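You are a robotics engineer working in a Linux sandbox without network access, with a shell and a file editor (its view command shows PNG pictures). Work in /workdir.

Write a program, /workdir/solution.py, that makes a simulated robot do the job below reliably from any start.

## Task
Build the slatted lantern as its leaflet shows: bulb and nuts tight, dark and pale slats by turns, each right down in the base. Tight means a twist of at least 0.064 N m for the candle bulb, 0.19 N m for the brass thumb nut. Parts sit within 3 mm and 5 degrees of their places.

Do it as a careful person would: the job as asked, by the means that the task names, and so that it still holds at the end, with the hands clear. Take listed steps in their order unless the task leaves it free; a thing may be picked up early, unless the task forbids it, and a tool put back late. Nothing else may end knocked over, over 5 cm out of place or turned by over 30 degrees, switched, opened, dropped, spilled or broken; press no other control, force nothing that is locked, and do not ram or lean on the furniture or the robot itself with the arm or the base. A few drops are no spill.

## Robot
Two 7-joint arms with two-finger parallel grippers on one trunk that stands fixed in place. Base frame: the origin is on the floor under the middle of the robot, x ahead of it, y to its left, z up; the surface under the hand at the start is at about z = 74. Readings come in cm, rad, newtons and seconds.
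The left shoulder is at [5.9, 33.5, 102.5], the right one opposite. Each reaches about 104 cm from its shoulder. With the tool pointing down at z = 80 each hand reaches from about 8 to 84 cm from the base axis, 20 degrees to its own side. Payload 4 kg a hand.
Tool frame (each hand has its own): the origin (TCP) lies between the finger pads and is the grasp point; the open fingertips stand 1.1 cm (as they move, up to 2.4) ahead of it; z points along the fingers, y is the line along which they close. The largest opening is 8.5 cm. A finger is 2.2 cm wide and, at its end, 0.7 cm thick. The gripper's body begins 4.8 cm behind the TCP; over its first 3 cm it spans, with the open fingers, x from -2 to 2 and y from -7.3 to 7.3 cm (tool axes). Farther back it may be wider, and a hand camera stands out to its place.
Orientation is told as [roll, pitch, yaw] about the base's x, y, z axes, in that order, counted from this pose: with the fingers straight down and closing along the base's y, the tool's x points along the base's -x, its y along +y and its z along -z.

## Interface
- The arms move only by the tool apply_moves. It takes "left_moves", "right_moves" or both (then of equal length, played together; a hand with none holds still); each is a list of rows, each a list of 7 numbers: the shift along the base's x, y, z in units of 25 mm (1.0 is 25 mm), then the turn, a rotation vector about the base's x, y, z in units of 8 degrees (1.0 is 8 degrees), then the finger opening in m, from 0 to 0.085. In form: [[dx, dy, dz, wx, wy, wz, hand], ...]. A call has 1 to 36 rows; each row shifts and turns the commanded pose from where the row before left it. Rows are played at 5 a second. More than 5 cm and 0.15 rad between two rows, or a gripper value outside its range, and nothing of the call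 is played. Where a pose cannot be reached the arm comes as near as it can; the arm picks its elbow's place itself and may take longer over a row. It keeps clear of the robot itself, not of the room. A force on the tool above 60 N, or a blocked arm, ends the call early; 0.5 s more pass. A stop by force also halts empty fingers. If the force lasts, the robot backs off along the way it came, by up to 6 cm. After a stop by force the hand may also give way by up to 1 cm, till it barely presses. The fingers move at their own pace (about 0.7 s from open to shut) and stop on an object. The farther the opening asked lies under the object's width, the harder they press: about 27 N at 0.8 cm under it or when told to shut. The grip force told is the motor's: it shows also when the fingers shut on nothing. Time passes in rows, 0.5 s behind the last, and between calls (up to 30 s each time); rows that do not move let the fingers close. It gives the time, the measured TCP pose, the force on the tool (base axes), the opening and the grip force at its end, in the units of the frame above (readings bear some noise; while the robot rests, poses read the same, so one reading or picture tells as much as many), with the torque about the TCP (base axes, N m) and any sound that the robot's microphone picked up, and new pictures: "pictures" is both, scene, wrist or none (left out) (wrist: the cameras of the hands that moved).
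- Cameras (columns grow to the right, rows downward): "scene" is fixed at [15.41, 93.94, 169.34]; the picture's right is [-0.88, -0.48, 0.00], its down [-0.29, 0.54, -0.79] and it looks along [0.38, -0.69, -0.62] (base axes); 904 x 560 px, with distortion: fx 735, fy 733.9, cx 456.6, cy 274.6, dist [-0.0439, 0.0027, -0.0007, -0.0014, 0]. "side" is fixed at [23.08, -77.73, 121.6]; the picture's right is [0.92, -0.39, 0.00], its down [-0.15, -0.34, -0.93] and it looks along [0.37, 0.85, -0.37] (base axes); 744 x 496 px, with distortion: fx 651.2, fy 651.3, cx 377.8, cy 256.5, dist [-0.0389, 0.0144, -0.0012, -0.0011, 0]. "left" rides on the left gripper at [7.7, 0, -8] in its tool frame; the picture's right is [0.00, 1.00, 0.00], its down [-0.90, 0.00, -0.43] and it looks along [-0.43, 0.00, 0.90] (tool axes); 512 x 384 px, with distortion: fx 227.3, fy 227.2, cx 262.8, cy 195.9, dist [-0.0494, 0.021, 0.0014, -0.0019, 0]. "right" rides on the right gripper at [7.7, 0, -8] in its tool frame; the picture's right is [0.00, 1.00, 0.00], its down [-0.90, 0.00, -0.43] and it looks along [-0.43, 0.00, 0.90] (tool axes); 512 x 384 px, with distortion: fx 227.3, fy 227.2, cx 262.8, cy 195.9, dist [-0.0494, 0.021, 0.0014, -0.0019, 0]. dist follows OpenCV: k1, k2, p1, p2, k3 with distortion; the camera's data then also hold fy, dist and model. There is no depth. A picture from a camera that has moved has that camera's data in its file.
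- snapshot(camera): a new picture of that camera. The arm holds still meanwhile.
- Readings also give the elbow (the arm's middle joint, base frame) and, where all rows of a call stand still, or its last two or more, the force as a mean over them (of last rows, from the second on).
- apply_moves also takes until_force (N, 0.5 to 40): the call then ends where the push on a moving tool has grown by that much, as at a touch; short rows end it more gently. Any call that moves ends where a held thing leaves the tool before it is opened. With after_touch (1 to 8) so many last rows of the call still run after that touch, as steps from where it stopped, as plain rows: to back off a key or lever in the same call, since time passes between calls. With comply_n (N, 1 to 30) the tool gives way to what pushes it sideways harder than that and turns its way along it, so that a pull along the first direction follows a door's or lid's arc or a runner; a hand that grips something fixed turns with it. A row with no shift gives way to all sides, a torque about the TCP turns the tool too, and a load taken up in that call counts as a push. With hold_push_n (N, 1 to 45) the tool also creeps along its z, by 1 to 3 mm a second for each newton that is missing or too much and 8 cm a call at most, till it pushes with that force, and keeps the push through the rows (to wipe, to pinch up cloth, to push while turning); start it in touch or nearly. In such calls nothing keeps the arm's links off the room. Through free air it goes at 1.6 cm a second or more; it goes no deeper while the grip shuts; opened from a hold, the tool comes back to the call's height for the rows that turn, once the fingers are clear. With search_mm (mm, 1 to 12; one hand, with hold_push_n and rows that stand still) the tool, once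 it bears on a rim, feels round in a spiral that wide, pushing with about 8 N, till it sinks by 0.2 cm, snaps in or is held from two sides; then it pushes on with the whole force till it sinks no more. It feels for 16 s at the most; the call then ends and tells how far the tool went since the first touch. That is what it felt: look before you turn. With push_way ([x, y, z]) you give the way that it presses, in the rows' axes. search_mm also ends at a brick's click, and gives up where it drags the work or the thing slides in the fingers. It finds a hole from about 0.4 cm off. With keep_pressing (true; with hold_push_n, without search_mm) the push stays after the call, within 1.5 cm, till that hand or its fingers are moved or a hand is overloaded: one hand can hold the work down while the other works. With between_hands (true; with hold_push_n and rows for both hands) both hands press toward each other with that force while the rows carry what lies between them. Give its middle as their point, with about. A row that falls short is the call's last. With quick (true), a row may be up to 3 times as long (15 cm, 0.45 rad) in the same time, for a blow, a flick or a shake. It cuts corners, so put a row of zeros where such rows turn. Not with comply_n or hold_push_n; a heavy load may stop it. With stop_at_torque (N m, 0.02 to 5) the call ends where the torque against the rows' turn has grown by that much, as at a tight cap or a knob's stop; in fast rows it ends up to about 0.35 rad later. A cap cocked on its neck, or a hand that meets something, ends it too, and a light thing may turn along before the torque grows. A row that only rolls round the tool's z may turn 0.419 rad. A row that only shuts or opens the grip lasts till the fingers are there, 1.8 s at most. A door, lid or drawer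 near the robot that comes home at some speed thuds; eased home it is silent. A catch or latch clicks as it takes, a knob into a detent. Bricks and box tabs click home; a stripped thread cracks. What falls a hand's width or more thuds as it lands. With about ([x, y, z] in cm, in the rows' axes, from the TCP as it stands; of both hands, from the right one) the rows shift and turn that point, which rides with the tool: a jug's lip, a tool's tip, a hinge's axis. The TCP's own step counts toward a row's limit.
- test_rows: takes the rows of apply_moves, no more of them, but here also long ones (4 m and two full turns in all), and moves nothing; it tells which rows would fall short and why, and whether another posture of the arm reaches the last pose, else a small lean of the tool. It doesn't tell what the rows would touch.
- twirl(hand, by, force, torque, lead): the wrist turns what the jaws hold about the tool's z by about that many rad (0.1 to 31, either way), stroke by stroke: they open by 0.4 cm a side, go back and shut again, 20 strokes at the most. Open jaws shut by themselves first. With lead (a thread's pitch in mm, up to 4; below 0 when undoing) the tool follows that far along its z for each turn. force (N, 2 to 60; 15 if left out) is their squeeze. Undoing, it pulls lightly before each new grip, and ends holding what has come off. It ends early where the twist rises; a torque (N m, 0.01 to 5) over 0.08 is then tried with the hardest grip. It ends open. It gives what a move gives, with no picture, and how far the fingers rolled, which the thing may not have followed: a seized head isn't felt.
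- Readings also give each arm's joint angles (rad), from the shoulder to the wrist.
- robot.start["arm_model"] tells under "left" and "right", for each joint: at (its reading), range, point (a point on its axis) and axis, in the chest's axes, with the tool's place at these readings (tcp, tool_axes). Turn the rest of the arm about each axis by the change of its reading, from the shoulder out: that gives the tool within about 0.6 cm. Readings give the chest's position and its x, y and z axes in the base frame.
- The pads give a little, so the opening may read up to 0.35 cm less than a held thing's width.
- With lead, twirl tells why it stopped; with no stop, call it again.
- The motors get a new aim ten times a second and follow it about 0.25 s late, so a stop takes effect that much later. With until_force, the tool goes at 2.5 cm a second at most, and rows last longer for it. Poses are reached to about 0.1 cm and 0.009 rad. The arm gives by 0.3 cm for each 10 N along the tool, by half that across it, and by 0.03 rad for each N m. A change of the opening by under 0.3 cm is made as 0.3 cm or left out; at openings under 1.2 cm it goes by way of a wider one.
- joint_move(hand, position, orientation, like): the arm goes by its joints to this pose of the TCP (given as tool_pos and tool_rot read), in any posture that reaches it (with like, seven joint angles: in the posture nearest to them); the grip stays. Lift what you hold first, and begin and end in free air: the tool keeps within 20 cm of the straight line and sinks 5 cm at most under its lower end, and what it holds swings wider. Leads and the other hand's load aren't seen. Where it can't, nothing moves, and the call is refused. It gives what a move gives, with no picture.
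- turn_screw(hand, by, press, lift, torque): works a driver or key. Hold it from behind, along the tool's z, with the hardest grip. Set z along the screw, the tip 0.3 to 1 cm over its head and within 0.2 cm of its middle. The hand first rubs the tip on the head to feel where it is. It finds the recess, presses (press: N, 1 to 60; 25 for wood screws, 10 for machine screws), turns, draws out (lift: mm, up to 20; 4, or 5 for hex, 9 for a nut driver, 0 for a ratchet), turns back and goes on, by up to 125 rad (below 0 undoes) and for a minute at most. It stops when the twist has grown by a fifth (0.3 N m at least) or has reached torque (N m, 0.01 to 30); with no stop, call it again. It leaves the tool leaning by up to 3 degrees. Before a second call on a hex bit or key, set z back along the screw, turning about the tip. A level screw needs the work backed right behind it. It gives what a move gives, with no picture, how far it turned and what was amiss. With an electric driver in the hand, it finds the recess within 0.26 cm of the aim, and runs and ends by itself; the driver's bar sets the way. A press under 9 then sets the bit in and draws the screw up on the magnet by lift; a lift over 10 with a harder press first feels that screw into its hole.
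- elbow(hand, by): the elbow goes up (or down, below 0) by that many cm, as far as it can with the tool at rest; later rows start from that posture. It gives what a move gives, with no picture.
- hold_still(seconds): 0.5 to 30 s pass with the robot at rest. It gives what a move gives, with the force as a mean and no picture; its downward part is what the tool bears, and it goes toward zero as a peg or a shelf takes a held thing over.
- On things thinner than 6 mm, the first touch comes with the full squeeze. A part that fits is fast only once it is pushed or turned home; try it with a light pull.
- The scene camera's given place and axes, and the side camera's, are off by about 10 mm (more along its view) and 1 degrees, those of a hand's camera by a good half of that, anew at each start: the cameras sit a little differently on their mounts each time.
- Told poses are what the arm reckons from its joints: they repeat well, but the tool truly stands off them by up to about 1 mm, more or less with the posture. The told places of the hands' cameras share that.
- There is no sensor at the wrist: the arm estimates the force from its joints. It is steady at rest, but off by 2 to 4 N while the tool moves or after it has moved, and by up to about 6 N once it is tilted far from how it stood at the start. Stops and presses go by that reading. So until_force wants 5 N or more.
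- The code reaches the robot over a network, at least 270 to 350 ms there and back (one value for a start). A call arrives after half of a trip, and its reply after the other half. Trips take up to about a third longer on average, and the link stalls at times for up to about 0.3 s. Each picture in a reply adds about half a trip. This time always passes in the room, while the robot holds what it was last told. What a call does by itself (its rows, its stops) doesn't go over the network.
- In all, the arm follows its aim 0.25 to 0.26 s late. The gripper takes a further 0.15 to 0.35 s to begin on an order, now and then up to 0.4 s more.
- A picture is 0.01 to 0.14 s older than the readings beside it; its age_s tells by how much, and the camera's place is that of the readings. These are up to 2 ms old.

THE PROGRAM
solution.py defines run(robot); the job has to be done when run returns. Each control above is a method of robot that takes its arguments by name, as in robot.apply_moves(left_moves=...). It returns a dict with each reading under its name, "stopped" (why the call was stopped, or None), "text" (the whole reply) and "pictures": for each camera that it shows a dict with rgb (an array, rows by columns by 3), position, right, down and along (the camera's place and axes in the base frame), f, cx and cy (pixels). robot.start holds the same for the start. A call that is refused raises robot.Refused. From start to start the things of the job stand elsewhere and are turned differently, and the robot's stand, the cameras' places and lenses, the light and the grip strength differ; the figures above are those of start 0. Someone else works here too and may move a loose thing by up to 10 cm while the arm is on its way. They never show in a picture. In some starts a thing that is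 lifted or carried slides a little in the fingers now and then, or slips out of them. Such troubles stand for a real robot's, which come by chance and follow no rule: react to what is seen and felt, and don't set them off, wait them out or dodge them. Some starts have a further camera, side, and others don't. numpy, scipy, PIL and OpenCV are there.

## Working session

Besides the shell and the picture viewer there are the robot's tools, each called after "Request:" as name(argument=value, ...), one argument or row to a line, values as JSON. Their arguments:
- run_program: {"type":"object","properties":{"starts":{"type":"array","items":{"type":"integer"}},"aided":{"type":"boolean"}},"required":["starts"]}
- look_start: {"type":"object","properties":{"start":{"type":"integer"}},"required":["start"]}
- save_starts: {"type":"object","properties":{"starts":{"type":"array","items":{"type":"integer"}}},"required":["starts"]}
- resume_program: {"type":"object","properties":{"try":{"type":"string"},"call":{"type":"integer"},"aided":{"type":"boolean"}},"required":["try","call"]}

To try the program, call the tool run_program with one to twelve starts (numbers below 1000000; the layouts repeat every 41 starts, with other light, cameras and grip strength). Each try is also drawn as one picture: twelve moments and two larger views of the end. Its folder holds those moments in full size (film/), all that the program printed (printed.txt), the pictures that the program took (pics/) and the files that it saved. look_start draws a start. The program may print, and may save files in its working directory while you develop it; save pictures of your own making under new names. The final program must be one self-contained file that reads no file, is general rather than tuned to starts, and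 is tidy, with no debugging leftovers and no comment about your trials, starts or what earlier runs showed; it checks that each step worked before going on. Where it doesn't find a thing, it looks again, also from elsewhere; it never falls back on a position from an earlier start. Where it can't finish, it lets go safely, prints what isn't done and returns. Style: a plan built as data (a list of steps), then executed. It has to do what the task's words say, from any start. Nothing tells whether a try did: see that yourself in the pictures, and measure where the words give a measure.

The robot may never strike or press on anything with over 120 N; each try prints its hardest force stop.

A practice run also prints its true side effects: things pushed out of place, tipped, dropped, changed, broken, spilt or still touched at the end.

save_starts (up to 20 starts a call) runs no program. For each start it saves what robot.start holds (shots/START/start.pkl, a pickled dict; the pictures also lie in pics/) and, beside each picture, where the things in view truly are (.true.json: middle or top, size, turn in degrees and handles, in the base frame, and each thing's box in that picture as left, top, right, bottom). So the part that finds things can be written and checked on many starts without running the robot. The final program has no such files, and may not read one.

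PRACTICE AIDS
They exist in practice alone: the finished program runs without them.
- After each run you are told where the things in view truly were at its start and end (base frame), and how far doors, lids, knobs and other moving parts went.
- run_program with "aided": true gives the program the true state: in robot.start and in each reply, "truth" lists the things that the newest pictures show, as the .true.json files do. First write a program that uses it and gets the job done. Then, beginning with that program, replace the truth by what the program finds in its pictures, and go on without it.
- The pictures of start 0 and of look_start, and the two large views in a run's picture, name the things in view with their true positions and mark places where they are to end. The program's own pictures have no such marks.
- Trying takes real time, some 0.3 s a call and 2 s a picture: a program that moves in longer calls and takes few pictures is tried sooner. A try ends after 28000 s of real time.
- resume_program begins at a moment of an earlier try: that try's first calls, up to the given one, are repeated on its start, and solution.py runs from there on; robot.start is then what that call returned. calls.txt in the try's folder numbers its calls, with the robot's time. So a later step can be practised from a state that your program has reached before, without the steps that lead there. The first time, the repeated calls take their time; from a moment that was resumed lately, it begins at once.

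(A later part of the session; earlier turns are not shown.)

```bash
cd /workdir/dev; cat src/c_kit.py src/d_plan.py src/e_view.py
```

```text
# ----------------------------------------------------------------------------------------------
# The kit. A part's frame has its origin in the middle of its foot and z along its axis; the
# lantern's frame has its origin in the middle of the base's top face.
# ----------------------------------------------------------------------------------------------

PITCH = 5.8                                 # rods and slots stand this far from the middle
BASE_HEIGHT, SOCKET_TOP, ROD_TIP = 2.4, 3.0, 14.8
FRAME_FOOT, FRAME_TOP = 13.0, 14.0
MAT_THICKNESS = 1.1
QUARTERS = [turn(k * math.pi / 2 * Z) for k in range(4)]
CORNERS = [(q @ (PITCH, PITCH, 0))[:2] for q in QUARTERS]


# Colours against the mat's: the range of log lightness, of log red over blue and of log green over both.
MAT = ((-0.7, 0.3), (-0.12, 0.06), (-0.03, 0.03))
WOOD = ((-0.45, 0.45), (0.24, 0.46), (-0.022, 0.024))
BRASS = ((-0.9, 0.6), (0.25, 1.2), (0.06, 0.4))
BLACK = ((-1.4, -0.45), (-0.02, 0.17), (-0.07, 0.03))
WHITE = ((-0.7, 0.45), (0.08, 0.23), (-0.03, 0.012))
CREAM = ((-0.2, 0.55), (0.07, 0.34), (0.004, 0.055))
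DARK = ((-0.95, -0.22), (0.22, 0.5), (-0.1, -0.015))
PALE = ((-0.6, 0.3), (0.25, 0.48), (0.008, 0.06))


@dataclass(eq=False)
class Kind:
    name: str
    height: float
    solids: list
    colour: tuple
    holes: list = ()                        # their mouths, which look darker than the face round them
    spins: int = 24                         # turns about its axis that leave it the same
    tilts: tuple = (0,)                     # at which it may come to rest, in degrees
    raised: float = 0.4                     # how far above the mat it may be kept
    stand: list = ()                        # what it is kept on
    holds: list = ()                        # height of a grip, how far the fingertips pass it, and width
    leans: tuple = (0, 5, 10, 15, 20, 30, 45, -10, -20, -30, -45)
    side_holds: list = ()                   # for a part that does not stand as it should; the best first
    reversible: bool = False                # whether its ends are alike
    white_foot: float = 0.0                 # up to this height it is paler than its colour

    @lru_cache(None)
    def skin(self):
        return np.vstack([solid.skin(0.8) for solid in self.solids])

    @lru_cache(None)
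    def core(self):
        """Points inside it that can be made out from all sides."""
        bulk = max(solid.half.prod() for solid in self.solids)
        inner = [Solid(solid.form, solid.place, np.maximum(solid.half - 0.6, 0.01)).skin(1.3)
                 for solid in self.solids if solid.half.prod() > 0.25 * bulk]
        return np.unique(np.round(np.vstack(inner) * 2) / 2, axis=0)

    def tinted(self):
        """Points that show its colour."""
        return self.core()[self.core()[:, 2] >= self.white_foot] if self.white_foot else self.core()


def mouths(radius, *heights):
    return [rod(radius, z, z) for z in heights]


def slot_mouth(x, y, z):
    return box((x - 0.38, x + 0.38), (y - 1.33, y + 1.33), (z, z))


def slot_mouths(z):
    return [slot_mouth(PITCH, y, z).at(pose(axes=q)) for q in QUARTERS for y in (-1.9, 1.9)]


SLAT_SHAPE = dict(height=17.7, solids=[box((-1.2, 1.2), (-0.25, 0.25), (0, 15.5)), box((-1.6, 1.6), (-0.25, 0.25), (15.5, 17.7))],
                  spins=2, tilts=(0, 90), holds=[(17.3, 0.9, 0.5), (17.5, 0.3, 0.5)], leans=(15, 25, 35, 45, 55, 59, 63, 67),
                  side_holds=[(h, 0.9, w) for h in (9.5, 11.5, 7.5, 5.5, 13.5, 3.5, 1.5) for w in (0.5, 2.4)] + [(16.6, 0.9, 3.2), (16.6, 0.9, 0.5)])
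COLLAR = Kind("brass collar", 1.4, [rod(2.83, 0, 1.38, bore=2.62)], BRASS, mouths(1.35, 0.22), tilts=(0, 20, 180),
              holds=[(0.9, 0.75, 5.66)], side_holds=[(0.7, 1.0, 5.66), (0.7, 0.2, 5.66)])
BULB = Kind("candle bulb", 8.6, [rod(0.62, 0.1, 2.2), rod(1.72, 1.4, 8.6, form="egg")], CREAM, tilts=(0, 45, 82, 98),
            white_foot=3.5, holds=[(5.3, 1.1, 3.45)], leans=(0,),
            side_holds=[(5.0, 1.1, 3.45), (0.6, 0.5, 1.35), (5.0, 0.5, 3.45), (4.2, 0.5, 3.45), (5.8, 0.5, 3.45), (0.2, 0.4, 1.35),
                        (6.8, 0.5, 3.35), (3.2, 0.5, 3.35), (-0.3, 0.4, 1.35)])
SHADE = Kind("opal shade", 11.0, [rod(2.5, 0, 11)], WHITE, mouths(2.22, 0, 11), tilts=(0, 90), reversible=True,
             holds=[(9.8, 1.2, 5.0)], side_holds=[(h, 1.1, 5.0) for h in (4.5, 3, 1.3)])
SLEEVE = Kind("corner sleeve", 13.0, [rod(0.79, 0, 13)], BLACK, mouths(0.38, 0, 13), tilts=(0, 90), reversible=True, stand=[rod(0.4, 0, 3.5)],
              holds=[(11.8, 1.2, 1.55)], leans=(0, 10, 20, 30, 40, 50), side_holds=[(h, 1.0, 1.55) for h in (6.5, 5, 3.5, 2, 0.7)])
FRAME = Kind("top frame", 1.0, [box((4, 7.5), (-7.5, 4), (0, 1)).at(pose(axes=q)) for q in QUARTERS], WOOD,
             slot_mouths(1) + [rod(0.38, 1, 1, x, y) for x, y in CORNERS], spins=4, raised=1.5,
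             stand=[box((4.8, 6.8), (-8.8, 8.8), (-1.2, 0)).at(pose(axes=q)) for q in QUARTERS],
             holds=[(0.5, 1.0, 3.5), (0.6, 0.4, 3.5)], leans=(0, 10, 20, 30, -10, -20, -30), side_holds=[(0.5, 1.0, 3.5)])
NUT = Kind("thumb nut", 1.6, [rod(0.58, 0, 0.5), rod(1.18, 0.5, 1.6)], BRASS, mouths(0.32, 0, 1.6), tilts=(0, 38, 90, 140, 180),
           holds=[(1.05, 0.7, 2.4)], side_holds=[(1.05, 0.7, 2.4), (1.05, 0.2, 2.4)])
DARK_SLAT = Kind("dark slat", colour=DARK, **SLAT_SHAPE)
PALE_SLAT = Kind("pale slat", colour=PALE, **SLAT_SHAPE)
SLATS = (DARK_SLAT, PALE_SLAT)
KIT = {FRAME: 1, SLEEVE: 4, DARK_SLAT: 4, PALE_SLAT: 4, SHADE: 1, COLLAR: 1, BULB: 1, NUT: 4}
BASE = Kind("base", 0.0, [box((-7.5, 7.5), (-7.5, 7.5), (-BASE_HEIGHT, 0)), rod(1.2, 0, SOCKET_TOP)]
            + [rod(0.3, 0, ROD_TIP, x, y) for x, y in CORNERS], WOOD, slot_mouths(0) + mouths(0.73, SOCKET_TOP), spins=4)
RACK = Kind("slat rack", 3.25, [box((-10, 10), (-2.2, 2.2), (0, 3.25))], WOOD, spins=2)
SLOT_DEPTH = 2.85
RACK_SLOTS = [pose((x, 0, RACK.height - SLOT_DEPTH), QUARTERS[1]) for x in (-7.5, -2.5, 2.5, 7.5)]
HOLDER = Kind("bulb holder", 2.2, [box((-2, 2), (-2, 2), (0, 2.2))], WOOD, mouths(0.7, 2.2), spins=4)
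FINGERS = Kind("open fingers", 0.0, [solid for s in (-1, 1) for solid in (
    box((-1.08, 0.85), (s * 4.25, s * 4.4), (-2.7, 1.0)), box((0, 1.08), (s * 4.415, s * 4.91), (-2.7, 0.7)))], WOOD)
CLEATS = [box((7.5, 8.7), (-4.2, 4.2), (-BASE_HEIGHT, -1.2)).at(pose(axes=q)) for q in QUARTERS]


@dataclass(eq=False)
class Part:
    kind: Kind
    place: np.ndarray
    merit: float = 1.0                      # how well the pictures agreed with it
    seat: np.ndarray = None                 # where it belongs, once it is there for good

    def solids(self):
        return [solid.at(self.place) for solid in self.kind.solids]

    def middle(self):
        return carry(self.place, (0, 0, self.kind.height / 2))


@dataclass
class Hold:
    """A part in a hand, with its pose in the tool's frame."""
    part: Part
    offset: np.ndarray
    width: float
    interim: bool = False                   # whether the other hand is to take it over


@dataclass
class Bench:
    """All that is known about the things on the table."""
    floor: float = 75.0                     # the mat's top; the table is at about 74
    lantern: np.ndarray = None
    mat: Solid = None
    area: tuple = None                      # where loose parts are looked for
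    surroundings: list = field(default_factory=list)
    fixtures: list = field(default_factory=list)
    parts: list = field(default_factory=list)

    def things(self, *without):
        """The solids that stand on the mat."""
        cleats = [] if self.lantern is None else [solid.at(self.lantern) for solid in CLEATS]
        return cleats + [solid for part in self.fixtures + self.parts if part not in without for solid in part.solids()]

    def solids(self, *without):
        return [self.mat, *self.surroundings, *self.things(*without)]

    def all(self, kind):
        return [part for part in self.fixtures + self.parts if part.kind is kind]

    def fitted(self, *kinds):
        return [part for part in self.parts if part.kind in kinds and part.seat is not None]

    def loose(self, *kinds):
        return [part for part in self.parts if part.kind in kinds and part.seat is None]

    def surrounds(self, part):
        """Whether a part is on or in the lantern."""
        return np.abs(carry(inverse(self.lantern), part.middle())[:2]).max() < 7.5

    def ceiling(self):
        """The height above which the way is free."""
        return self.floor + 20.0


# ----------------------------------------------------------------------------------------------
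# Choosing grips and ways
# ----------------------------------------------------------------------------------------------

RELEASE_PLAY = 0.9                          # how much wider the fingers open to let a part go
MEETING, APPROACH = (50.0, 0.0, 106.0), 7.0  # where the hands pass a part on, and their straight way to it
ALL_WAYS = (X, Y, Z, -X, -Y, -Z)


def grip_pose(kind, hold, lean, flush=(-Z,), steep=0.55):
    """The tool's pose in a part's frame; along the ways that they point steeply, the fingertips stay within its outline."""
    height, depth, width = hold
    axes = facing(math.pi / 2 * (kind in SLATS and width > 1), lean)
    tip = height * Z + depth * axes[:, 2]
    for way in flush:
        if way @ axes[:, 2] > steep:
            tip -= way * max(tip @ way + 1.1 * abs(way @ axes[:, 0]) + 0.15 - (kind.skin() @ way).max(), 0)
    return pose(tip - fingertip(width) * axes[:, 2], axes)


@lru_cache(None)
def grips(kind, leans=None):
    """The ways to hold a kind of part: a cost, the tool's pose in the part's frame and the width.

    These are the usual grips, or else the side holds at some leans in degrees."""
    if leans is None:
        ways = [(0.6 * rank + 0.5 * abs(lean * DEG) + 0.6 * (lean < 0), hold, lean, () if kind.stand else (-Z,), 0.55)
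                for (rank, hold), lean in product(enumerate(kind.holds), kind.leans)]
    else:
        ways = [(0.1 * rank + cost, hold, lean, ALL_WAYS, steep)
                for (rank, hold), lean, (cost, steep) in product(enumerate(kind.side_holds), leans, ((0, 2), (0.3, 0.55), (0.5, 0.45)))]
    found = {}
    for (cost, hold, lean, flush, steep), side in product(ways, (-5.75, 5.75) if kind is FRAME else (0,)):
        grip = shifted(grip_pose(kind, hold, lean * DEG, flush, steep), side * Y)
        if leans is None or room_along([grip], hold[2], kind.solids, cap=0.1) > -0.2:
            found.setdefault(grip.round(3).tobytes(), (cost, grip, hold[2]))
    return list(found.values())


def makeshift_grips(kind):
    return grips(kind, tuple(range(-165, 181, 15)))


def end_for_end(kind, place):
    return place @ pose(kind.height * Z, DOWN)


def spins(kind, place):
    """The poses in which a part is the same as at a place; one of them has its y axis level."""
    if kind.spins > 4:
        axis = place[:3, 2]
        side = unit(np.cross(Z, axis)) if abs(axis[2]) < math.cos(3 * DEG) else unit(np.cross(axis, X))
        place = pose(place[:3, 3], np.column_stack([np.cross(side, axis), side, axis]))
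    return [end @ pose(axes=turn(2 * math.pi * k / kind.spins * Z))
            for end in [place, end_for_end(kind, place)][:1 + kind.reversible] for k in range(kind.spins)]


def twin(kind, place, like):
    """Of the poses in which a part is the same as at a place, the one that is turned most like another."""
    if kind.reversible and place[:3, 2] @ like[:3, 2] < 0:
        place = end_for_end(kind, place)
    if kind.spins > 4:
        return pose(place[:3, 3], turn_between(like[:3, 2], place[:3, 2]) @ like[:3, :3])
    return min(spins(kind, place), key=lambda p: gap_between(p, like)[1])


def room_along(path, opening, solids, held=None, cap=1.5):
    """The least room that the hand, and what it holds, has along a path."""
    points, margins = hand_skin(round(opening, 1))
    if held is not None:
        load = carry(held.offset, held.part.kind.skin())
        points, margins = np.vstack([points, load]), np.concatenate([margins, np.full(len(load), 0.1)])
    least = cap
    for first in range(0, len(path), 4):
        least = min(least, clearance(np.array([carry(p, points) for p in path[first:first + 4]]), margins, solids, cap))
        if least < -0.5:
            break
    return least


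def room_between(arm, tools, other, other_tool):
    """The least room between one arm at some poses and the other at one."""
    points = np.vstack([carry(other_tool, hand_skin(WIDEST)[0][::2]), other.forearm(other_tool).skin(4)])
    return clearance(points, 0.5, [solid for tool in tools for solid in arm.solids(tool)], 4)


def rise_needed(tool, ceiling, held=None):
    lowest = carry(tool, hand_skin(WIDEST / 2)[0])[:, 2].min()
    if held is not None:
        lowest = min(lowest, carry(tool @ held.offset, held.part.kind.skin())[:, 2].min())
    return max(ceiling - lowest, 0.0)


def column(arm, foot, straight, rise, step=2.0):
    """Poses from a pose upward: upright as far as straight, then leaning as the reach demands."""
    rise = max(rise, straight)
    heights = np.unique(np.concatenate([np.linspace(0, straight, math.ceil(straight / step) + 1),
                                        np.linspace(straight, rise, math.ceil((rise - straight) / step) + 1)]))
    return [shifted(foot, h * Z) if h <= straight else arm.within_reach(shifted(foot, h * Z)) for h in heights]


def column_cost(arm, bench, foot, straight, opening, held, bound, leeway):
    """What it costs to come down onto a pose and to leave it again; infinite where it cannot be done."""
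    if foot[2, 2] > -0.3:
        return math.inf
    strain = max(arm.strain(foot), arm.strain(shifted(foot, straight * Z)))
    cost = 1.5 * strain ** 2 + 0.1 * abs(arm.wrist_joints(foot)[1] - 2.0) + 0.08 * max(-arm.sign * foot[1, 3] - 5, 0)
    if strain > 1 + leeway or cost >= bound:
        return math.inf
    solids = bench.solids(held.part)
    if room_along([foot], opening, solids, cap=0.1) < -leeway:
        return math.inf
    underside = carry(foot @ held.offset, held.part.kind.skin())[:, 2].min()
    tall = [solid for solid in solids if solid.extent()[1][2] > underside + 0.4]
    path = column(arm, foot, straight, rise_needed(foot, bench.ceiling(), held))
    cost += 0.3 * max(arm.strain(p) for p in path[::3]) ** 2 + gap_between(path[0], path[-1])[1]
    free = [p for p in path if p[2, 3] - foot[2, 3] > straight + 0.01]
    room = min(room_along(path, opening, tall), room_along(free, opening, tall, held) + 0.5 * held.interim)
    return math.inf if room < -leeway else cost + 0.6 * (1.5 - room) ** 2


def best_column(arm, bench, held, place, straight, opening, bound=math.inf, leeway=0.0):
    """The cost and the tool's pose of the cheapest way to have a held part at a place; no pose where there is none."""
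    best = bound, None
    tools = [p @ inverse(held.offset) for p in spins(held.part.kind, place)]
    for tool in sorted((tool for tool in tools if tool[2, 2] < -0.3), key=arm.strain):
        cost = column_cost(arm, bench, tool, straight, opening, held, best[0], leeway)
< truncated lines 293-554 >
...      self.tones = cv2.GaussianBlur(self.rgb.astype(np.float32) @ TONE_MIX.T, (0, 0), 0.6)
        across, down = (cv2.Sobel(self.tones, -1, *order) / 8 for order in ((1, 0), (0, 1)))
        energy = (across ** 2 + down ** 2).sum(2)
        self.grain = 1.0 + math.sqrt(np.percentile(energy, 40))
        lean = np.dstack([(across ** 2 - down ** 2).sum(2), 2 * (across * down).sum(2)])
        self.edges = cv2.GaussianBlur(lean / (energy + (2.5 * self.grain) ** 2)[..., None], (0, 0), 0.7)
        self.white, self.known = np.full(3, 150.0), {}

    @property
    def eye(self):
        return self.place[:3, 3]

    def project(self, points):
        local = (points - self.eye) @ self.place[:3, :3]
        depth = np.maximum(local[..., 2], 1e-3)
        x, y = np.clip(local[..., 0] / depth, -2, 2), np.clip(local[..., 1] / depth, -2, 2)
        k1, k2, p1, p2, k3 = self.distortion
        r2 = x * x + y * y
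        scale = 1 + r2 * (k1 + r2 * (k2 + r2 * k3)) * (r2 < 3) + 2 * (p1 * y + p2 * x)
        return np.stack([x * scale + p2 * r2, y * scale + p1 * r2], -1) * self.focal + self.centre

    def rays(self, pixels):
        flat = cv2.undistortPoints(((pixels - self.centre) / self.focal).reshape(-1, 1, 2), np.eye(3), self.distortion)
        return unit(np.column_stack([flat[:, 0], np.ones(len(flat))]) @ self.place[:3, :3].T)

    def sees(self, points, solids=(), screened=True):
        pixels = self.project(points)
        seen = ((pixels > 4) & (pixels < self.size - 5)).all(1)
        if not seen.any():
            return seen
        ways = unit(points - self.eye)
        middle = unit(ways[seen].mean(0))
        spread = math.acos(min((ways[seen] @ middle).min(), 1))
        for solid in [*self.screens, *solids] if screened else solids:
            to_solid = solid.place[:3, 3] - self.eye
            far, size = length(to_solid), length(solid.half)
            if far < size or math.acos(np.clip(to_solid @ middle / far, -1, 1)) < spread + math.asin(size / far):
                seen &= ~solid.blocks(self.eye, points)
        return seen

    @cached_property
    def clear(self):
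        """1 where the picture is not taken up by the robot itself, else 0."""
        columns, rows = np.meshgrid(*(np.arange(2, n, 4.0) - 0.5 for n in self.size))
        points = self.eye + 100 * self.rays(np.dstack([columns, rows]))
        hidden = np.any([solid.blocks(self.eye, points, -0.15) for solid in self.screens] + [points[:, 0] * 0], 0)
        return cv2.resize(1 - hidden.reshape(rows.shape).astype(np.float32), tuple(self.size))

    @cached_property
    def shades(self):
        """Each pixel's colour against the mat's."""
        return np.log((cv2.GaussianBlur(self.rgb.astype(np.float32), (0, 0), 0.8) + 8) / (self.white + 8)) @ SHADE_MIX.T

    @remembered
    def likeness(self, colour):
        """How well each pixel agrees with a colour, beside whether it counts."""
        low, high = np.transpose(colour)
        outside = np.maximum(np.maximum(low - self.shades, self.shades - high), 0) / (0.12, 0.035, 0.008)
        return np.dstack([np.exp(-(outside ** 2).sum(2)) * self.clear, self.clear]).astype(np.float32)


def sample(image, pixels):
    """An image's values at some pixels."""
    flat = pixels.reshape(-1, 2).astype(np.float32)
    table = np.resize(flat, (len(flat) // 1000 + 1, 1000, 2))
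    values = cv2.remap(image, table, None, cv2.INTER_LINEAR, borderMode=cv2.BORDER_CONSTANT)
    return values.reshape(-1, *image.shape[2:])[:len(flat)].reshape(*pixels.shape[:-1], *image.shape[2:])


class Trace:
    """The edges of a thing that a view ought to show, as points in the thing's frame."""

    def __init__(self, kind, place, view, solids, pixels_apart=3.0):
        self.view = view
        eye = carry(inverse(place), view.eye)
        spacing = pixels_apart * length(eye - kind.height / 2 * Z) / view.focal[0]
        pieces = []
        for piece in [*kind.solids, *kind.holes]:
            points, along, inward, contour = piece.outline(eye, spacing)
            hole = piece.half[2] == 0
            keep = contour if hole else np.ones(len(points), bool)
            for other in kind.solids:
                if other is not piece:
                    keep = keep & ~other.blocks(eye, points) & (hole | (other.distance(points) > 0.01))
            foreshortened = np.linalg.norm(np.cross(along, unit(points - eye)), axis=1)
            darker = contour & (kind.colour in (BLACK, DARK) or hole and kind is not COLLAR)
            pieces.append(np.column_stack([points, along, inward, np.where(contour, 1, 0.3) * foreshortened, darker])[keep])
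        pieces = np.vstack(pieces)
        self.whole = pieces[:, 9].sum()
        pieces = pieces[view.sees(carry(place, pieces[:, :3]), solids, kind is not FINGERS)]
        self.points, self.along, self.inward = pieces[:, :3], pieces[:, 3:6], pieces[:, 6:9]
        self.weight, self.darker = pieces[:, 9], pieces[:, 10] > 0

    def laid(self, place):
        """The edge points in the room and in the picture, and the edges' outward normals in the picture."""
        points = carry(place, self.points)
        pixels, ahead, inside = self.view.project(points + 0.01 * np.stack([0 * points, self.along, self.inward]) @ place[:3, :3].T)
        normals = unit(ahead - pixels)[:, ::-1] * (1, -1)
        return points, pixels, normals * np.where(((inside - pixels) * normals).sum(1) > 0, -1, 1)[:, None]

    def match(self, pixels, normals, reach):
        """How far the nearest fitting edge lies along each normal, and how sure that is."""
        steps = np.arange(-reach - 1, reach + 1.01, 0.5)
        beside = normals[:, None, None, ::-1] * (1, -1) * np.array([-1.2, 0, 1.2])[:, None]
        tones = sample(self.view.tones, pixels[:, None, None] + steps[:, None, None] * normals[:, None, None] + beside).mean(2)
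        slope = tones[:, 2:] - tones[:, :-2]
        strength = np.linalg.norm(slope, axis=2) * np.where(self.darker[:, None] & (slope[..., 0] < 0), 0.25, 1)
        before, here, after = strength[:, :-2], strength[:, 1:-1], strength[:, 2:]
        appeal = np.sqrt(here) * ((here >= before) & (here > after)) * np.exp(-0.7 * (steps[2:-2] / reach) ** 2)
        pick = np.arange(len(pixels)), appeal.argmax(1)
        before, here, after = before[pick], here[pick], after[pick]
        offset = steps[2:-2][pick[1]] + 0.25 * np.clip((after - before) / np.maximum(2 * here - before - after, 1e-6), -1, 1)
        return offset, (appeal[pick] > 0) * here ** 4 / (here ** 4 + (2 * self.view.grain) ** 4)


def traces(kind, place, views, solids, pixels_apart=3.0):
    middle = carry(place, [kind.height / 2 * Z])
    near = [view for view in views if (np.abs(view.project(middle) - view.size / 2) < view.size * 0.9).all()]
    return [t for t in (Trace(kind, place, view, solids, pixels_apart) for view in near) if len(t.points) >= 4]


def scan(kind, place, shifts, views, solids):
    """How well the pictures' edges agree with a thing at each of some shifts from a pose."""
    total, weight = np.zeros(len(shifts)), 6.0
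    for trace in traces(kind, place, views, solids, 5.0):
        some = slice(None, None, len(trace.points) // 50 + 1)
        points, _, normals = (values[some] for values in trace.laid(place))
        wanted = np.column_stack([normals[:, 0] ** 2 - normals[:, 1] ** 2, 2 * normals[:, 0] * normals[:, 1]])
        found = sample(trace.view.edges, trace.view.project(points + shifts[:, None]))
        total += np.maximum((found * wanted).sum(2), -0.2) @ trace.weight[some]
        weight += trace.weight[some].sum()
    return total / weight


@dataclass(eq=False)
class Body:
    """A thing to be fitted. The slack is how far it may shift and turn in the pivot's frame."""
    kind: Kind
    place: np.ndarray
    views: list
    solids: list                            # what may hide it
    slack: tuple = FIXED
    pivot: np.ndarray = None
    agreement: float = 0.0                  # the share of the expected edges that is there
    seen: float = 0.0                       # how many whole outlines the pictures ought to show

    def merit(self):
        share = colour_share(self.kind, self.place, self.views, self.solids)
        return self.agreement * min(1, self.seen + 0.4) * min(1, 0.2 + 2 * share)

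    def is_there(self):
        return self.agreement > 0.55 or self.merit() > POOR_MERIT


def fit(bodies, rigs=(), reaches=(3, 2, 1.5, 1.5)):
    """Moves things, and the cameras of each rig alike, till the things' edges lie on the pictures'.

    A rig is a pair of views and their slack. Each thing may look a little larger or smaller than its model."""
    found = [(n, trace) for n, body in enumerate(bodies) for trace in traces(body.kind, body.place, body.views, body.solids)]
    pivots = [pose(carry(b.place, b.kind.height / 2 * Z)) if b.pivot is None else b.pivot for b in bodies]
    slacks = [(*b.slack, 0.06 / np.ptp(b.kind.skin(), axis=0).max()) for b in bodies] + [(*slack, 1) for _, slack in rigs]
    prior = np.diag(1 / np.square(np.ravel(slacks)))
    change, moves = np.zeros(len(prior)), [np.eye(4)] * (len(bodies) + len(rigs))
    first = {thing: thing.place for thing in [*bodies, *(view for views, _ in rigs for view in views)]}

    def levers(frame, points, pull):
        pull = pull @ frame[:3, :3]
        return np.hstack([pull, np.cross(carry(inverse(frame), points), pull)])

    for reach in reaches if found else ():
        slopes, offsets, weights, owners = [], [], [], []
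        for n, trace in found:
            points, pixels, normals = trace.laid(bodies[n].place)
            offset, sure = trace.match(pixels, normals, reach)
            pull = ((trace.view.project(points + 0.01 * np.eye(3)[:, None]) - pixels) * normals).sum(2).T / 0.01
            slope = np.zeros((len(points), len(moves), 7))
            slope[:, n, :6] = levers(shifted(pivots[n], pivots[n][:3, :3] @ moves[n][:3, 3]), points, pull)
            slope[:, n, 6] = ((points - carry(bodies[n].place, bodies[n].kind.height / 2 * Z)) * pull).sum(1)
            for m, (views, _) in enumerate(rigs, len(bodies)):
                slope[:, m, :6] = -levers(trace.view.place, points, pull) * (trace.view in views)
            for column, values in zip((slopes, offsets, weights, owners),
                                      (slope.reshape(len(points), -1), offset, sure * trace.weight, np.full(len(points), n))):
                column.append(values)
        slopes, offsets, weights, owners = (np.concatenate(column) for column in (slopes, offsets, weights, owners))
        step = np.zeros(len(change))
        for scale in np.array([1, 0.6, 0.4, 0.35]) * reach:
            trust = weights / (1 + ((offsets - slopes @ step) / scale) ** 2) ** 2
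            step = np.linalg.solve(slopes.T @ (slopes * trust[:, None]) + prior, slopes.T @ (trust * offsets) - prior @ change)
        change = change + step
        change[6::7] = 0
        moves = [pose(c[:3], turn(c[3:6])) for c in change.reshape(-1, 7)]
        hits = weights * np.exp(-((offsets - slopes @ step) / 0.9) ** 2)
        for n, body in enumerate(bodies):
            body.place = pivots[n] @ moves[n] @ inverse(pivots[n]) @ first[body]
            body.agreement = hits[owners == n].sum() / (sum(t.weight.sum() for m, t in found if m == n) + 3)
            body.seen = sum(t.weight.sum() / t.whole for m, t in found if m == n)
        for (views, _), move in zip(rigs, moves[len(bodies):]):
            for view in views:
                view.place = first[view] @ move


def refit(body, shifts, swings=((0, 0, 0),)):
    """Fits a thing that has most likely stayed, but may have moved by one of some shifts and swings in its pivot's frame."""
    pivot, rough = pose(carry(body.place, body.kind.height / 2 * Z)) if body.pivot is None else body.pivot, []
    shifts = shifts @ pivot[:3, :3].T
    for swing in swings:
        place = turned(body.place, pivot[:3, :3] @ swing, pivot[:3, 3])
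        scores = scan(body.kind, place, shifts, body.views, body.solids) - np.linalg.norm(shifts * (0.06, 0.06, 0.015), axis=1)
        rough.append((scores.max(), shifted(place, shifts[scores.argmax()])))
    rival = replace(body, place=max(rough, key=lambda item: item[0])[1])
    for each in body, rival:
        fit([each], reaches=(5, 3, 2, 1.5))
    return rival if rival.merit() > 1.05 * body.merit() + 0.02 else body


def grid(x, y, z, step):
    """Shifts up to a bound along each axis."""
    return np.array(list(product(*(np.arange(-bound, bound + step / 2, step) for bound in (x, y, z)))))


def colour_share(kind, place, views, solids):
    """The share of a thing's visible body that has its colour."""
    points = carry(place, kind.tinted())
    votes = sum(view.sees(points + 0.6 * unit(view.eye - points), solids) @ sample(view.likeness(kind.colour), view.project(points))
                for view in views)
    return votes[0] / (votes[1] + 0.5)


def calibrate(views):
    """The error of a hand camera's mount that makes the features of its pictures meet in the room."""
    sift, features, pairs = cv2.SIFT_create(1500, contrastThreshold=0.02), [], []
    for view in views:
        grey = cv2.resize(cv2.cvtColor(view.rgb, cv2.COLOR_RGB2GRAY), None, fx=1.5, fy=1.5, interpolation=cv2.INTER_CUBIC)
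        keys, looks = sift.detectAndCompute(grey, None)
        pixels = (np.array([key.pt for key in keys]).reshape(-1, 2) + 0.25) / 1.5 - 0.5
        features.append((view.rays(pixels) @ view.place[:3, :3], looks))

    def misses(error, pairs):
        mount, result = pose(error[:3], turn(error[3:])), []
        for a, b, ways_a, ways_b in pairs:
            a, b = a.told @ mount, b.told @ mount
            plane = unit(np.cross(b[:3, 3] - a[:3, 3], ways_a @ a[:3, :3].T))
            result.append((plane * (ways_b @ b[:3, :3].T)).sum(1) * views[0].focal[0])
        return np.concatenate(result)

    for (a, (ways_a, looks_a)), (b, (ways_b, looks_b)) in combinations(zip(views, features), 2):
        matches = np.array([(m.queryIdx, m.trainIdx) for m, second in cv2.BFMatcher().knnMatch(looks_a, looks_b, k=2)
                            if m.distance < 0.75 * second.distance]).reshape(-1, 2)
        if len(matches) >= 8 and length(a.eye - b.eye) > 3:
            ways_a, ways_b = ways_a[matches[:, 0]], ways_b[matches[:, 1]]
            good = (np.linalg.norm(ways_a - ways_b, axis=1) > 0.02) & (np.abs(misses(np.zeros(6), [(a, b, ways_a, ways_b)])) < 12)
            pairs.append((a, b, ways_a[good], ways_b[good]))
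    if sum(len(pair[2]) for pair in pairs) < 60:
        raise Trouble("the pictures have too little in common to calibrate a hand camera")
    error, usual = np.zeros(6), np.array([0.6, 0.6, 0.6, 0.012, 0.012, 0.012])
    for scale in (2, 0.6, 0.3):
        error = least_squares(lambda e: np.append(misses(e, pairs), 0.15 * e / usual), error, loss="cauchy", f_scale=scale, x_scale=usual).x
    return pose(error[:3], turn(error[3:]))
```

```bash
cd /workdir/dev; cat src/f_find.py
```

```text
# ----------------------------------------------------------------------------------------------
# Finding things: the pictures vote for a colour over the table, and the edges decide
# ----------------------------------------------------------------------------------------------

WORK_AREA = ((43.0, 90.0), (-60.0, 60.0))
SMALL_SLACK = (0.3, 0.3, 0.1, 0.02, 0.02, 0.03)


def mat_colour(views, floor):
    """The mat is the bluest thing on the table."""
    points = np.array(list(product(*(np.arange(*span) for span in WORK_AREA), [floor])))
    colours = np.vstack([sample(view.rgb, view.project(points))[view.sees(points)] for view in views]) + 1.0
    colours = colours[colours.sum(1) > np.percentile(colours.sum(1), 20)]
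    warmth = colours[:, 0] / colours[:, 2]
    return np.median(colours[warmth < np.percentile(warmth, 30)], 0)


class Votes:
    """The share of some views that show a colour, on level grids over an area."""

    def __init__(self, views, area=WORK_AREA, cell=0.4):
        self.views, self.cell, self.known = views, cell, {}
        self.grid = np.stack(np.meshgrid(*(np.arange(*span, cell) for span in area), indexing="ij"), -1)

    @remembered
    def layer(self, colour, level):
        points = np.dstack([self.grid, np.full(self.grid.shape[:2], level * self.cell)])
        votes = sum(sample(view.likeness(colour), view.project(points)) for view in self.views)
        return votes[..., 0] / (votes[..., 1] + 0.3)

    @remembered
    def contrast(self, colour, level, size):
        """A layer without the bands of the table's edges."""
        layer = self.layer(colour, level)
        return layer - 0.9 * np.maximum(*(ndimage.gaussian_filter1d(layer, size / self.cell, axis) for axis in (0, 1)))

    def score(self, kind, place):
        """The vote for a thing that is moved from a pose near the origin to each point of the grid."""
        core = carry(place, kind.tinted())
        size = 2 + 2 * round(np.linalg.norm(core[:, :2], axis=1).max())
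        steps = np.unique(np.round(core / self.cell).astype(int), axis=0)
        pad, (rows, columns) = np.abs(steps[:, :2]).max(), self.grid.shape[:2]
        layers = {k: np.pad(self.contrast(kind.colour, k, size), pad, "edge") for k in set(steps[:, 2])}
        return sum(layers[k][pad + i:pad + i + rows, pad + j:pad + j + columns] for i, j, k in steps) / len(steps)


def resting_poses(kind, floor, tilts):
    """The poses in which a thing may rest on the floor with its middle over the origin."""
    for lean in tilts:
        axes = turn(lean * DEG * X)
        middle = axes @ kind.core().mean(0)
        skin = kind.skin() @ axes.T - middle
        period = 2 * math.pi / (kind.spins if lean % 180 == 0 else 1)
        count = 1 if period < 0.5 else math.ceil(period * np.linalg.norm(skin[:, :2], axis=1).max() / (0.8 if lean % 90 == 0 else 1.2))
        for yaw in np.arange(count) * period / count:
            yield pose((0, 0, floor - skin[:, 2].min()), turn(yaw * Z)) @ pose(-middle, axes)


def collides(part, others):
    """Whether a thing would share much of its room with one of some others."""
    def inside(a, b):
        if a.kind in SLATS and b.kind is RACK or length(a.middle() - b.middle()) > 18:
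            return 0.0
        points = carry(a.place, a.kind.core())
        return (np.min([solid.distance(points) for solid in b.solids()], 0) < 0).mean()
    return any(max(inside(part, other), inside(other, part)) > 0.2 for other in others)


def is_borne(part, bench):
    """Whether a thing neither floats nor is sunk into the mat or the table, nor a slanting slat into a rack."""
    if not bench.surroundings:
        return True
    skin = carry(part.place, part.kind.skin())
    in_rack = -clearance(skin, 0, [solid for rack in bench.all(RACK) for solid in rack.solids()])
    return (clearance(skin, 0, [bench.mat, bench.surroundings[0]]) > -0.3 and clearance(skin, 0, bench.solids(part)) < 0.35
            and (in_rack - 0.4) * tilt(part.place) < 0.25)


def is_end_for_end(part, views, solids):
    """Whether a lying thing with a white foot looks whiter at its other end."""
    if not part.kind.white_foot or abs(part.place[2, 2]) > 0.5:
        return False
    points = carry(part.place, np.outer((0.8, 1.9), part.kind.white_foot * Z))
    warmth = [sample(view.shades, view.project(points))[:, 1] for view in views if view.sees(points, solids).all()]
    return len(warmth) > 0 and np.median(np.diff(warmth)) < -0.03


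def is_plausible(part, views, bench):
    """Whether a thing can be where it was fitted. The bars on which the frame was kept look like pale slats."""
    on_stand = part.kind is PALE_SLAT and any(solid.distance(part.middle()) < 1.5 for solid in bench.surroundings[2:])
    return (is_borne(part, bench) and not on_stand and not collides(part, bench.parts + bench.fixtures)
            and not is_end_for_end(part, views, bench.things()))


def judge(kind, place, views, solids, slack=(0.5, 0.5, 0.5, 0.08, 0.08, 0.08), reaches=(3, 2, 1.5, 1.5)):
    """The part that grows out of fitting a kind of thing from a pose."""
    body = Body(kind, place, views, solids, slack)
    fit([body], reaches=reaches)
    return Part(kind, body.place, merit=body.merit())


def settle(kind, guesses, shifts, views, solids):
    """The fits that grow out of the most promising of some rough poses."""
    rough = []
    for place in guesses:
        scores = scan(kind, place, shifts, views, solids)
        rough.append((scores.max(), shifted(place, shifts[scores.argmax()])))
    rough.sort(key=lambda item: -item[0])
    return [judge(kind, place, views, solids) for score, place in rough[:5] if score > 0.7 * rough[0][0]]


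def search(kind, tilts, votes, bench):
    """The best fits at the spots that look like a kind of thing, the most likely spot first."""
    solids, others = bench.things(), bench.parts + bench.fixtures
    places = list(resting_poses(kind, bench.floor, tilts))
    scores = np.array([np.maximum(*(votes.score(kind, shifted(place, z * Z)) for z in (-MAT_THICKNESS, kind.raised / 2)))
                       for place in places])
    best = scores.max(0)

    def best_fit(guesses, spot, reach):
        on_mat = bench.mat is not None and bench.mat.distance(np.array([*spot[:2], bench.floor])) < 0.01
        heights = np.arange(-0.3 if on_mat else -MAT_THICKNESS - 0.2, kind.raised + 0.1, 0.3)
        shifts = np.array(list(product(*[np.arange(-reach, reach + 0.1, 0.25)] * 2, heights)))
        fits = settle(kind, [place for place in guesses if not collides(Part(kind, place), others)], shifts, votes.views, solids)
        if kind.white_foot:
            about = kind.core().mean(0)
            fits = [judge(kind, turned(part.place, math.pi * Z, carry(part.place, about)), votes.views, solids)
                    if is_end_for_end(part, votes.views, solids) else part for part in fits]
        return max((part for part in fits if is_plausible(part, votes.views, bench)), key=lambda part: part.merit, default=None)

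    peaks = np.argwhere((best == ndimage.maximum_filter(best, 7)) & (best > 0.05))
    for i, j in sorted(peaks, key=lambda peak: -best[tuple(peak)])[:40]:
        near = np.s_[max(i - 2, 0):i + 3, max(j - 2, 0):j + 3]
        local = scores[(slice(None), *near)].reshape(len(places), -1)
        spots = votes.grid[near].reshape(-1, 2)[local.argmax(1)]
        order = [k for k in np.argsort(-local.max(1)) if local[k].max() > 0.6 * best[i, j]]
        most = 20 if kind is BULB else 8
        order = order[:most] + [k for k in order[most:] if abs(places[k][2, 2]) > 0.99][:2]
        part = best_fit([shifted(places[k], (*spots[k], 0)) for k in order], votes.grid[i, j], 1.0)
        if part and len(tilts) > 2 and 0.2 < part.merit < 0.65:
            spot = carry(part.place, kind.core().mean(0)) * (1, 1, 0)
            again = best_fit([shifted(place, spot) for place in places], spot, 0.5)
            part = again if again and again.merit > part.merit else part
        if part:
            yield part


def search_racks(kind, views, bench):
    """The best fits of a slat that stands in an empty slot of a rack, or leans out of it."""
    for rack, slot in product(bench.all(RACK), RACK_SLOTS):
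        mouth, guesses = rack.place @ slot @ pose(SLOT_DEPTH * Z), []
        if not any(solid.distance(mouth[:3, 3]) < 0.3 for slat in bench.loose(*SLATS) for solid in slat.solids()):
            for axis, angle in product((X, Y), np.arange(-35, 36, 2.5) * DEG):
                guesses.append(mouth @ pose(axes=turn(angle * axis)) @ pose(-min(0.2 / (abs(angle) + 0.01), SLOT_DEPTH) * Z))
            fits = settle(kind, guesses, grid(0.25, 0.25, 0.5, 0.25), views, bench.things())
            yield from (part for part in fits if is_plausible(part, views, bench))


class Strokes:
    """The straight edges in a view that belong to nothing that is known."""

    def __init__(self, view, bench):
        self.view, known = view, np.zeros(view.clear.shape, np.uint8)
        for part in bench.fixtures + bench.parts:
            for trace in traces(part.kind, part.place, [view], bench.things(part), 1.5):
                known[tuple(np.round(trace.laid(part.place)[1]).astype(int).T[::-1])] = 1
        unknown = (1 - cv2.dilate(known, cv2.getStructuringElement(cv2.MORPH_ELLIPSE, (5, 5)))) * view.clear
        self.edges = np.dstack([view.edges * unknown[..., None], unknown])
        detector = cv2.createLineSegmentDetector(cv2.LSD_REFINE_STD, 0.8, 0.7, 1.0)
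        found = [detector.detect(np.clip(layer, 0, 255).astype(np.uint8))[0] for layer in (view.tones[..., 0], 2 * view.tones[..., 2] + 100)]
        ends = np.vstack([ends for ends in found if ends is not None]).reshape(-1, 2, 2)
        along = ends[:, :1] + np.linspace(0, 1, 9)[:, None] * (ends[:, 1:] - ends[:, :1])
        self.ends = ends[(np.linalg.norm(ends[:, 1] - ends[:, 0], axis=1) > 14) & (sample(unknown, along).mean(1) > 0.55)]
        self.rays = view.rays(self.ends.astype(float)).reshape(-1, 2, 3)

    def support(self, ends, radius):
        """The edge strength along the flanks of some rods, beside how much of them counts."""
        view, total = self.view, 0
        points = ends[:, :1] + np.linspace(0.05, 0.95, 6)[:, None] * (ends[:, 1:] - ends[:, :1])
        aside = unit(np.cross(ends[:, 1] - ends[:, 0], ends[:, 0] - view.eye))[:, None]
        for side in {-radius, radius}:
            pixels = view.project(points + side * aside)
            x, y = unit(pixels[:, -1] - pixels[:, 0]).T
            found = sample(self.edges, pixels).mean(1)
            total = total + np.column_stack([found[:, 0] * (y * y - x * x) - 2 * found[:, 1] * x * y, found[:, 2]])
        return total


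def support(strokes, ends, radius):
    total = sum(each.support(ends, radius) for each in strokes)
    return total[:, 0] / (total[:, 1] + 3)


def straight_runs(strokes, bench, radius, longest):
    """The axes of rods with a radius (none for an edge) whose flanks two views show, the best first; a stroke serves only one."""
    rays = np.concatenate([each.rays for each in strokes])
    eyes = np.concatenate([np.tile(each.view.eye, (len(each.rays), 1)) for each in strokes])
    normals, runs, sources = unit(np.cross(rays[:, 0], rays[:, 1])), [], []
    pairs = np.argwhere(np.triu((np.abs(normals @ normals.T) < math.cos(15 * DEG)) & (eyes[:, None, 1] != eyes[:, 1]))).T
    low, high = np.transpose([*bench.area, (bench.floor - MAT_THICKNESS - 0.3, bench.floor + 22)])
    for sides in set(product((-radius, radius), repeat=2)):
        (a, b), (level_a, level_b) = normals[pairs], (normals * eyes).sum(1)[pairs][..., None] + np.reshape(sides, (2, 1, 1))
        way = np.cross(a, b)
        foot = np.cross(level_a * b - level_b * a, way) / (way * way).sum(1)[:, None]
        way, to_eye = unit(way), (eyes[pairs] - foot)[:, :, None]
        slant = (rays[pairs] * way[:, None]).sum(3)
        spans = np.sort(((to_eye * way[:, None]).sum(3) - slant * (rays[pairs] * to_eye).sum(3)) / (1.0001 - slant ** 2), 2)
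        span = np.column_stack([spans[..., 0].min(0), spans[..., 1].max(0)])
        ends = foot[:, None] + span[..., None] * way[:, None]
        shared, whole = spans[..., 1].min(0) - spans[..., 0].max(0), span[:, 1] - span[:, 0]
        keep = (shared > 2) & (whole > 4) & (whole < longest + 1) & ((ends > low) & (ends < high)).all((1, 2))
        runs.append(ends[keep])
        sources.append(pairs.T[keep])
    runs, sources = np.concatenate(runs), np.concatenate(sources)
    order = np.argsort(-support(strokes, runs, radius) * np.linalg.norm(runs[:, 1] - runs[:, 0], axis=1) ** 0.3)
    while len(order):
        best = runs[order[0]]
        yield best
        plane = unit(np.cross(best[0] - eyes, best[1] - eyes))
        used = np.abs((rays * plane[:, None]).sum(2)).max(1) * np.linalg.norm(best.mean(0) - eyes, axis=1) < radius + 0.35
        order = order[1:][~used[sources[order[1:]]].any(1)]


def search_lines(kind, views, bench):
    """The best fits of a long part that leans or lies on other things, along the straight edges that nothing explains."""
    strokes, solids, half_width = [Strokes(view, bench) for view in views], bench.things(), kind.solids[0].half[0]
    runs = (run for run in straight_runs(strokes, bench, half_width * (kind not in SLATS), kind.height)
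            if run[:, 2].max() > bench.floor + 1.2 and min(solid.distance(run.mean(0)) for solid in bench.surroundings) > 1.5)
    for run in islice(runs, 10):
        places, rough = [pose(run.mean(0), turn_between(Z, unit(run[1] - run[0])))], []
        if kind in SLATS:
            rolls = [places[0] @ pose(axes=turn(angle * DEG * Z)) for angle in range(0, 360, 10)]
            other_edge = support(strokes, np.array([run + 2 * half_width * place[:3, 0] for place in rolls]), 0)
            peaks = np.nonzero(other_edge == ndimage.maximum_filter1d(other_edge, 3, mode="wrap"))[0]
            places = [rolls[k] @ pose(half_width * X, ends) for k in peaks[np.argsort(-other_edge[peaks])[:3]] for ends in (None, DOWN)]
        slides = grid(0.3, 0.3, (kind.height - length(run[1] - run[0])) / 2 + 1, 0.3)
        for place in places:
            place, shifts = place @ pose(-kind.height / 2 * Z), slides @ place[:3, :3].T
            scores = scan(kind, place, shifts, views, solids)
            rough.append((scores.max(), shifted(place, shifts[scores.argmax()])))
        for _, place in sorted(rough, key=lambda item: -item[0])[:2]:
            part = judge(kind, judge(kind, place, views, solids).place, views, solids)
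            if is_plausible(part, views, bench):
                yield part


def distinct(parts, count, least=FAIR_MERIT):
    kept = []
    for part in sorted(parts, key=lambda part: -part.merit):
        if part.merit > least and len(kept) < count and not collides(part, kept):
            kept.append(part)
    return kept


def gather(count, sources, enough):
    """The best fits, up to a count, from as many sources as it takes for all of them to have enough merit."""
    parts = []
    for source in sources:
        if len(distinct(parts, count, enough)) == count:
            break
        for part in source:
            parts.append(part)
            if not isinstance(source, list) and len(distinct(parts, count, GOOD_MERIT)) == count:
                break
    return distinct(parts, count)


def find(kind, count, votes, bench, hints=(), tilts=None):
    """Up to so many things of a kind that the bench does not know yet; the hints are tried first."""
    hinted = [judge(kind, place, votes.views, bench.things(), SMALL_SLACK)
              for place in hints if not collides(Part(kind, place), bench.parts + bench.fixtures)]
    return gather(count, [hinted, islice(search(kind, tilts or kind.tilts, votes, bench), 2 * count + 4)], FAIR_MERIT)


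def find_astray(kind, count, votes, bench, doubtful):
    """Up to so many parts of a kind, however they have come to rest; they vie with some doubtful fits."""
    groups = [kind.tilts[1:]] if kind in SLATS else [kind.tilts[:1], kind.tilts[1:]] if len(kind.tilts) == 2 else [kind.tilts]
    sources = [islice(search(kind, tilts, votes, bench), 2 * count + 4) for tilts in groups]
    if kind in SLATS:
        sources.insert(0, search_racks(kind, votes.views, bench))
    if kind in (*SLATS, SLEEVE, SHADE):
        sources.append(search_lines(kind, votes.views, bench))
    return gather(count, [doubtful, *sources], GOOD_MERIT)


def find_mat(views, floor):
    votes = Votes(views, cell=0.25)
    labels, _ = ndimage.label(ndimage.binary_opening(votes.layer(MAT, floor / votes.cell) > 0.45, iterations=3))
    sizes = np.bincount(labels.ravel())
    sizes[0] = 0
    middle, size, angle = cv2.minAreaRect(votes.grid[sizes[labels] > 0.15 * sizes.max()].astype(np.float32))
    if abs(wrap(angle, 180)) > 45:
        size = size[::-1]
    return Solid("box", pose((*middle, floor - MAT_THICKNESS / 2), turn(wrap(angle, 90) * DEG * Z)), np.array([*size, MAT_THICKNESS]) / 2)


def upright(place, height):
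    return pose((*place[:2, 3], height), turn(heading(place) * Z))


def map_bench(rigs):
    """Finds the base and the fixtures, and trims the mounts of the cameras that took each rig of views."""
    bench, views = Bench(), [view for rig in rigs for view in rig]
    votes = Votes(views)
    anchors = find(BASE, 1, votes, bench)
    if not anchors:
        raise Trouble("the base is not in sight")
    bench.fixtures = anchors[:]
    anchors += find(FRAME, 1, votes, bench, tilts=(0,)) + find(SLEEVE, 4, votes, bench, tilts=(0,))
    bodies = [Body(part.kind, part.place, views, [s for other in anchors if other is not part for s in other.solids()],
                   (0.5, 0.5, 0.5, 0.02, 0.02, 0.02)) for part in anchors]
    bodies += [Body(FINGERS, view.told @ inverse(CAMERA_MOUNT), [view], []) for view in views]
    for reaches in (8, 5, 3, 2), (3, 2, 1.5):
        fit(bodies, [(rig, (0.5, 0.5, 0.5, 0.01, 0.01, 0.01)) for rig in rigs], reaches)
    place = bodies[0].place
    bench.lantern = pose(place[:3, 3], turn(wrap(heading(place), math.pi / 2) * Z))
    bench.floor = place[2, 3] - BASE_HEIGHT
    bench.mat = find_mat(views, bench.floor)
    bench.fixtures = [Part(BASE, bench.lantern)]
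    (near, right, _), (far, left, _) = bench.mat.extent()
    bench.area = (near - 6, far + 0.5), (right - 4, left + 4)
    bench.surroundings = [box((near - 4.5, far + 30), (right - 3, left + 3), (0, bench.floor - MAT_THICKNESS)),
                          bar((far + 3.3, 0, bench.floor - 1.5), (far + 18.3, 0, bench.floor + 26), 1, 70)]
    votes = Votes(views, bench.area)
    bench.parts = [Part(body.kind, body.place) for body in bodies[1:len(anchors)]]
    bench.surroundings += [solid.at(part.place) for part in bench.parts for solid in part.kind.stand]
    for kind in SLATS:
        bench.parts += find(kind, 4, votes, bench, tilts=(0,))
    racks = [upright(slat.place @ inverse(slot), bench.floor) for slat in bench.loose(*SLATS) for slot in RACK_SLOTS]
    bench.fixtures += find(RACK, 2, votes, bench, racks)
    bench.fixtures += find(HOLDER, 1, votes, bench)
    for fixture in bench.fixtures:
        fixture.seat = fixture.place
    slats = [Part(DARK_SLAT, rack.place @ slot) for rack in bench.all(RACK) for slot in RACK_SLOTS]
    bench.parts = bench.loose(FRAME, SLEEVE) + slats
    for slat in slats:
        slat.kind = max(SLATS, key=lambda kind: colour_share(kind, slat.place, views, bench.things(slat)))
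    return bench


def take_stock(bench, views, hints=()):
    """Checks that the loose parts are where they were, and looks for those that are not."""
    seen = [judge(part.kind, part.place, views, bench.things(part), SMALL_SLACK) for part in bench.loose(*KIT)]
    bench.parts = bench.fitted(*KIT)
    for hint in hints:
        rises = [shifted(hint.place, rise * Z) for rise in (0, 1.5)[:1 + (hint.kind in SLATS)]]
        guesses = [turned(place, swing, hint.middle() + 5 * Z) for place in rises for swing in grid(4 * DEG, 4 * DEG, 0, 2 * DEG)]
        fits = [judge(hint.kind, hint.place, views, bench.things(), SMALL_SLACK)]
        seen += distinct(fits + (settle(hint.kind, guesses, grid(0.2, 0.2, 0.2, 0.2), views, bench.things()) if hint.kind in SLATS else []),
                         1, GOOD_MERIT - 0.1)
    for kind, count in KIT.items():
        least = POOR_MERIT if kind in SLATS else GOOD_MERIT - 0.1
        bench.parts += distinct([part for part in seen if part.kind is kind], count - len(bench.all(kind)), least)
    votes = Votes(views, bench.area)
    for kind, count in KIT.items():
        doubtful = [part for part in seen if part.kind is kind and not collides(part, bench.parts)]
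        bench.parts += find_astray(kind, count - len(bench.all(kind)), votes, bench, doubtful)
    for part in bench.loose(COLLAR, NUT, SHADE):
        for level in bench.floor, bench.floor - MAT_THICKNESS:
            if tilt(part.place) < 8 * DEG and abs(part.place[2, 3] - level) < 0.35:
                part.place = pose((*part.middle()[:2], level))
        sunk = -clearance(carry(part.place, part.kind.skin()), 0, [bench.surroundings[0]], 0)
        part.place = shifted(part.place, sunk * Z)
```

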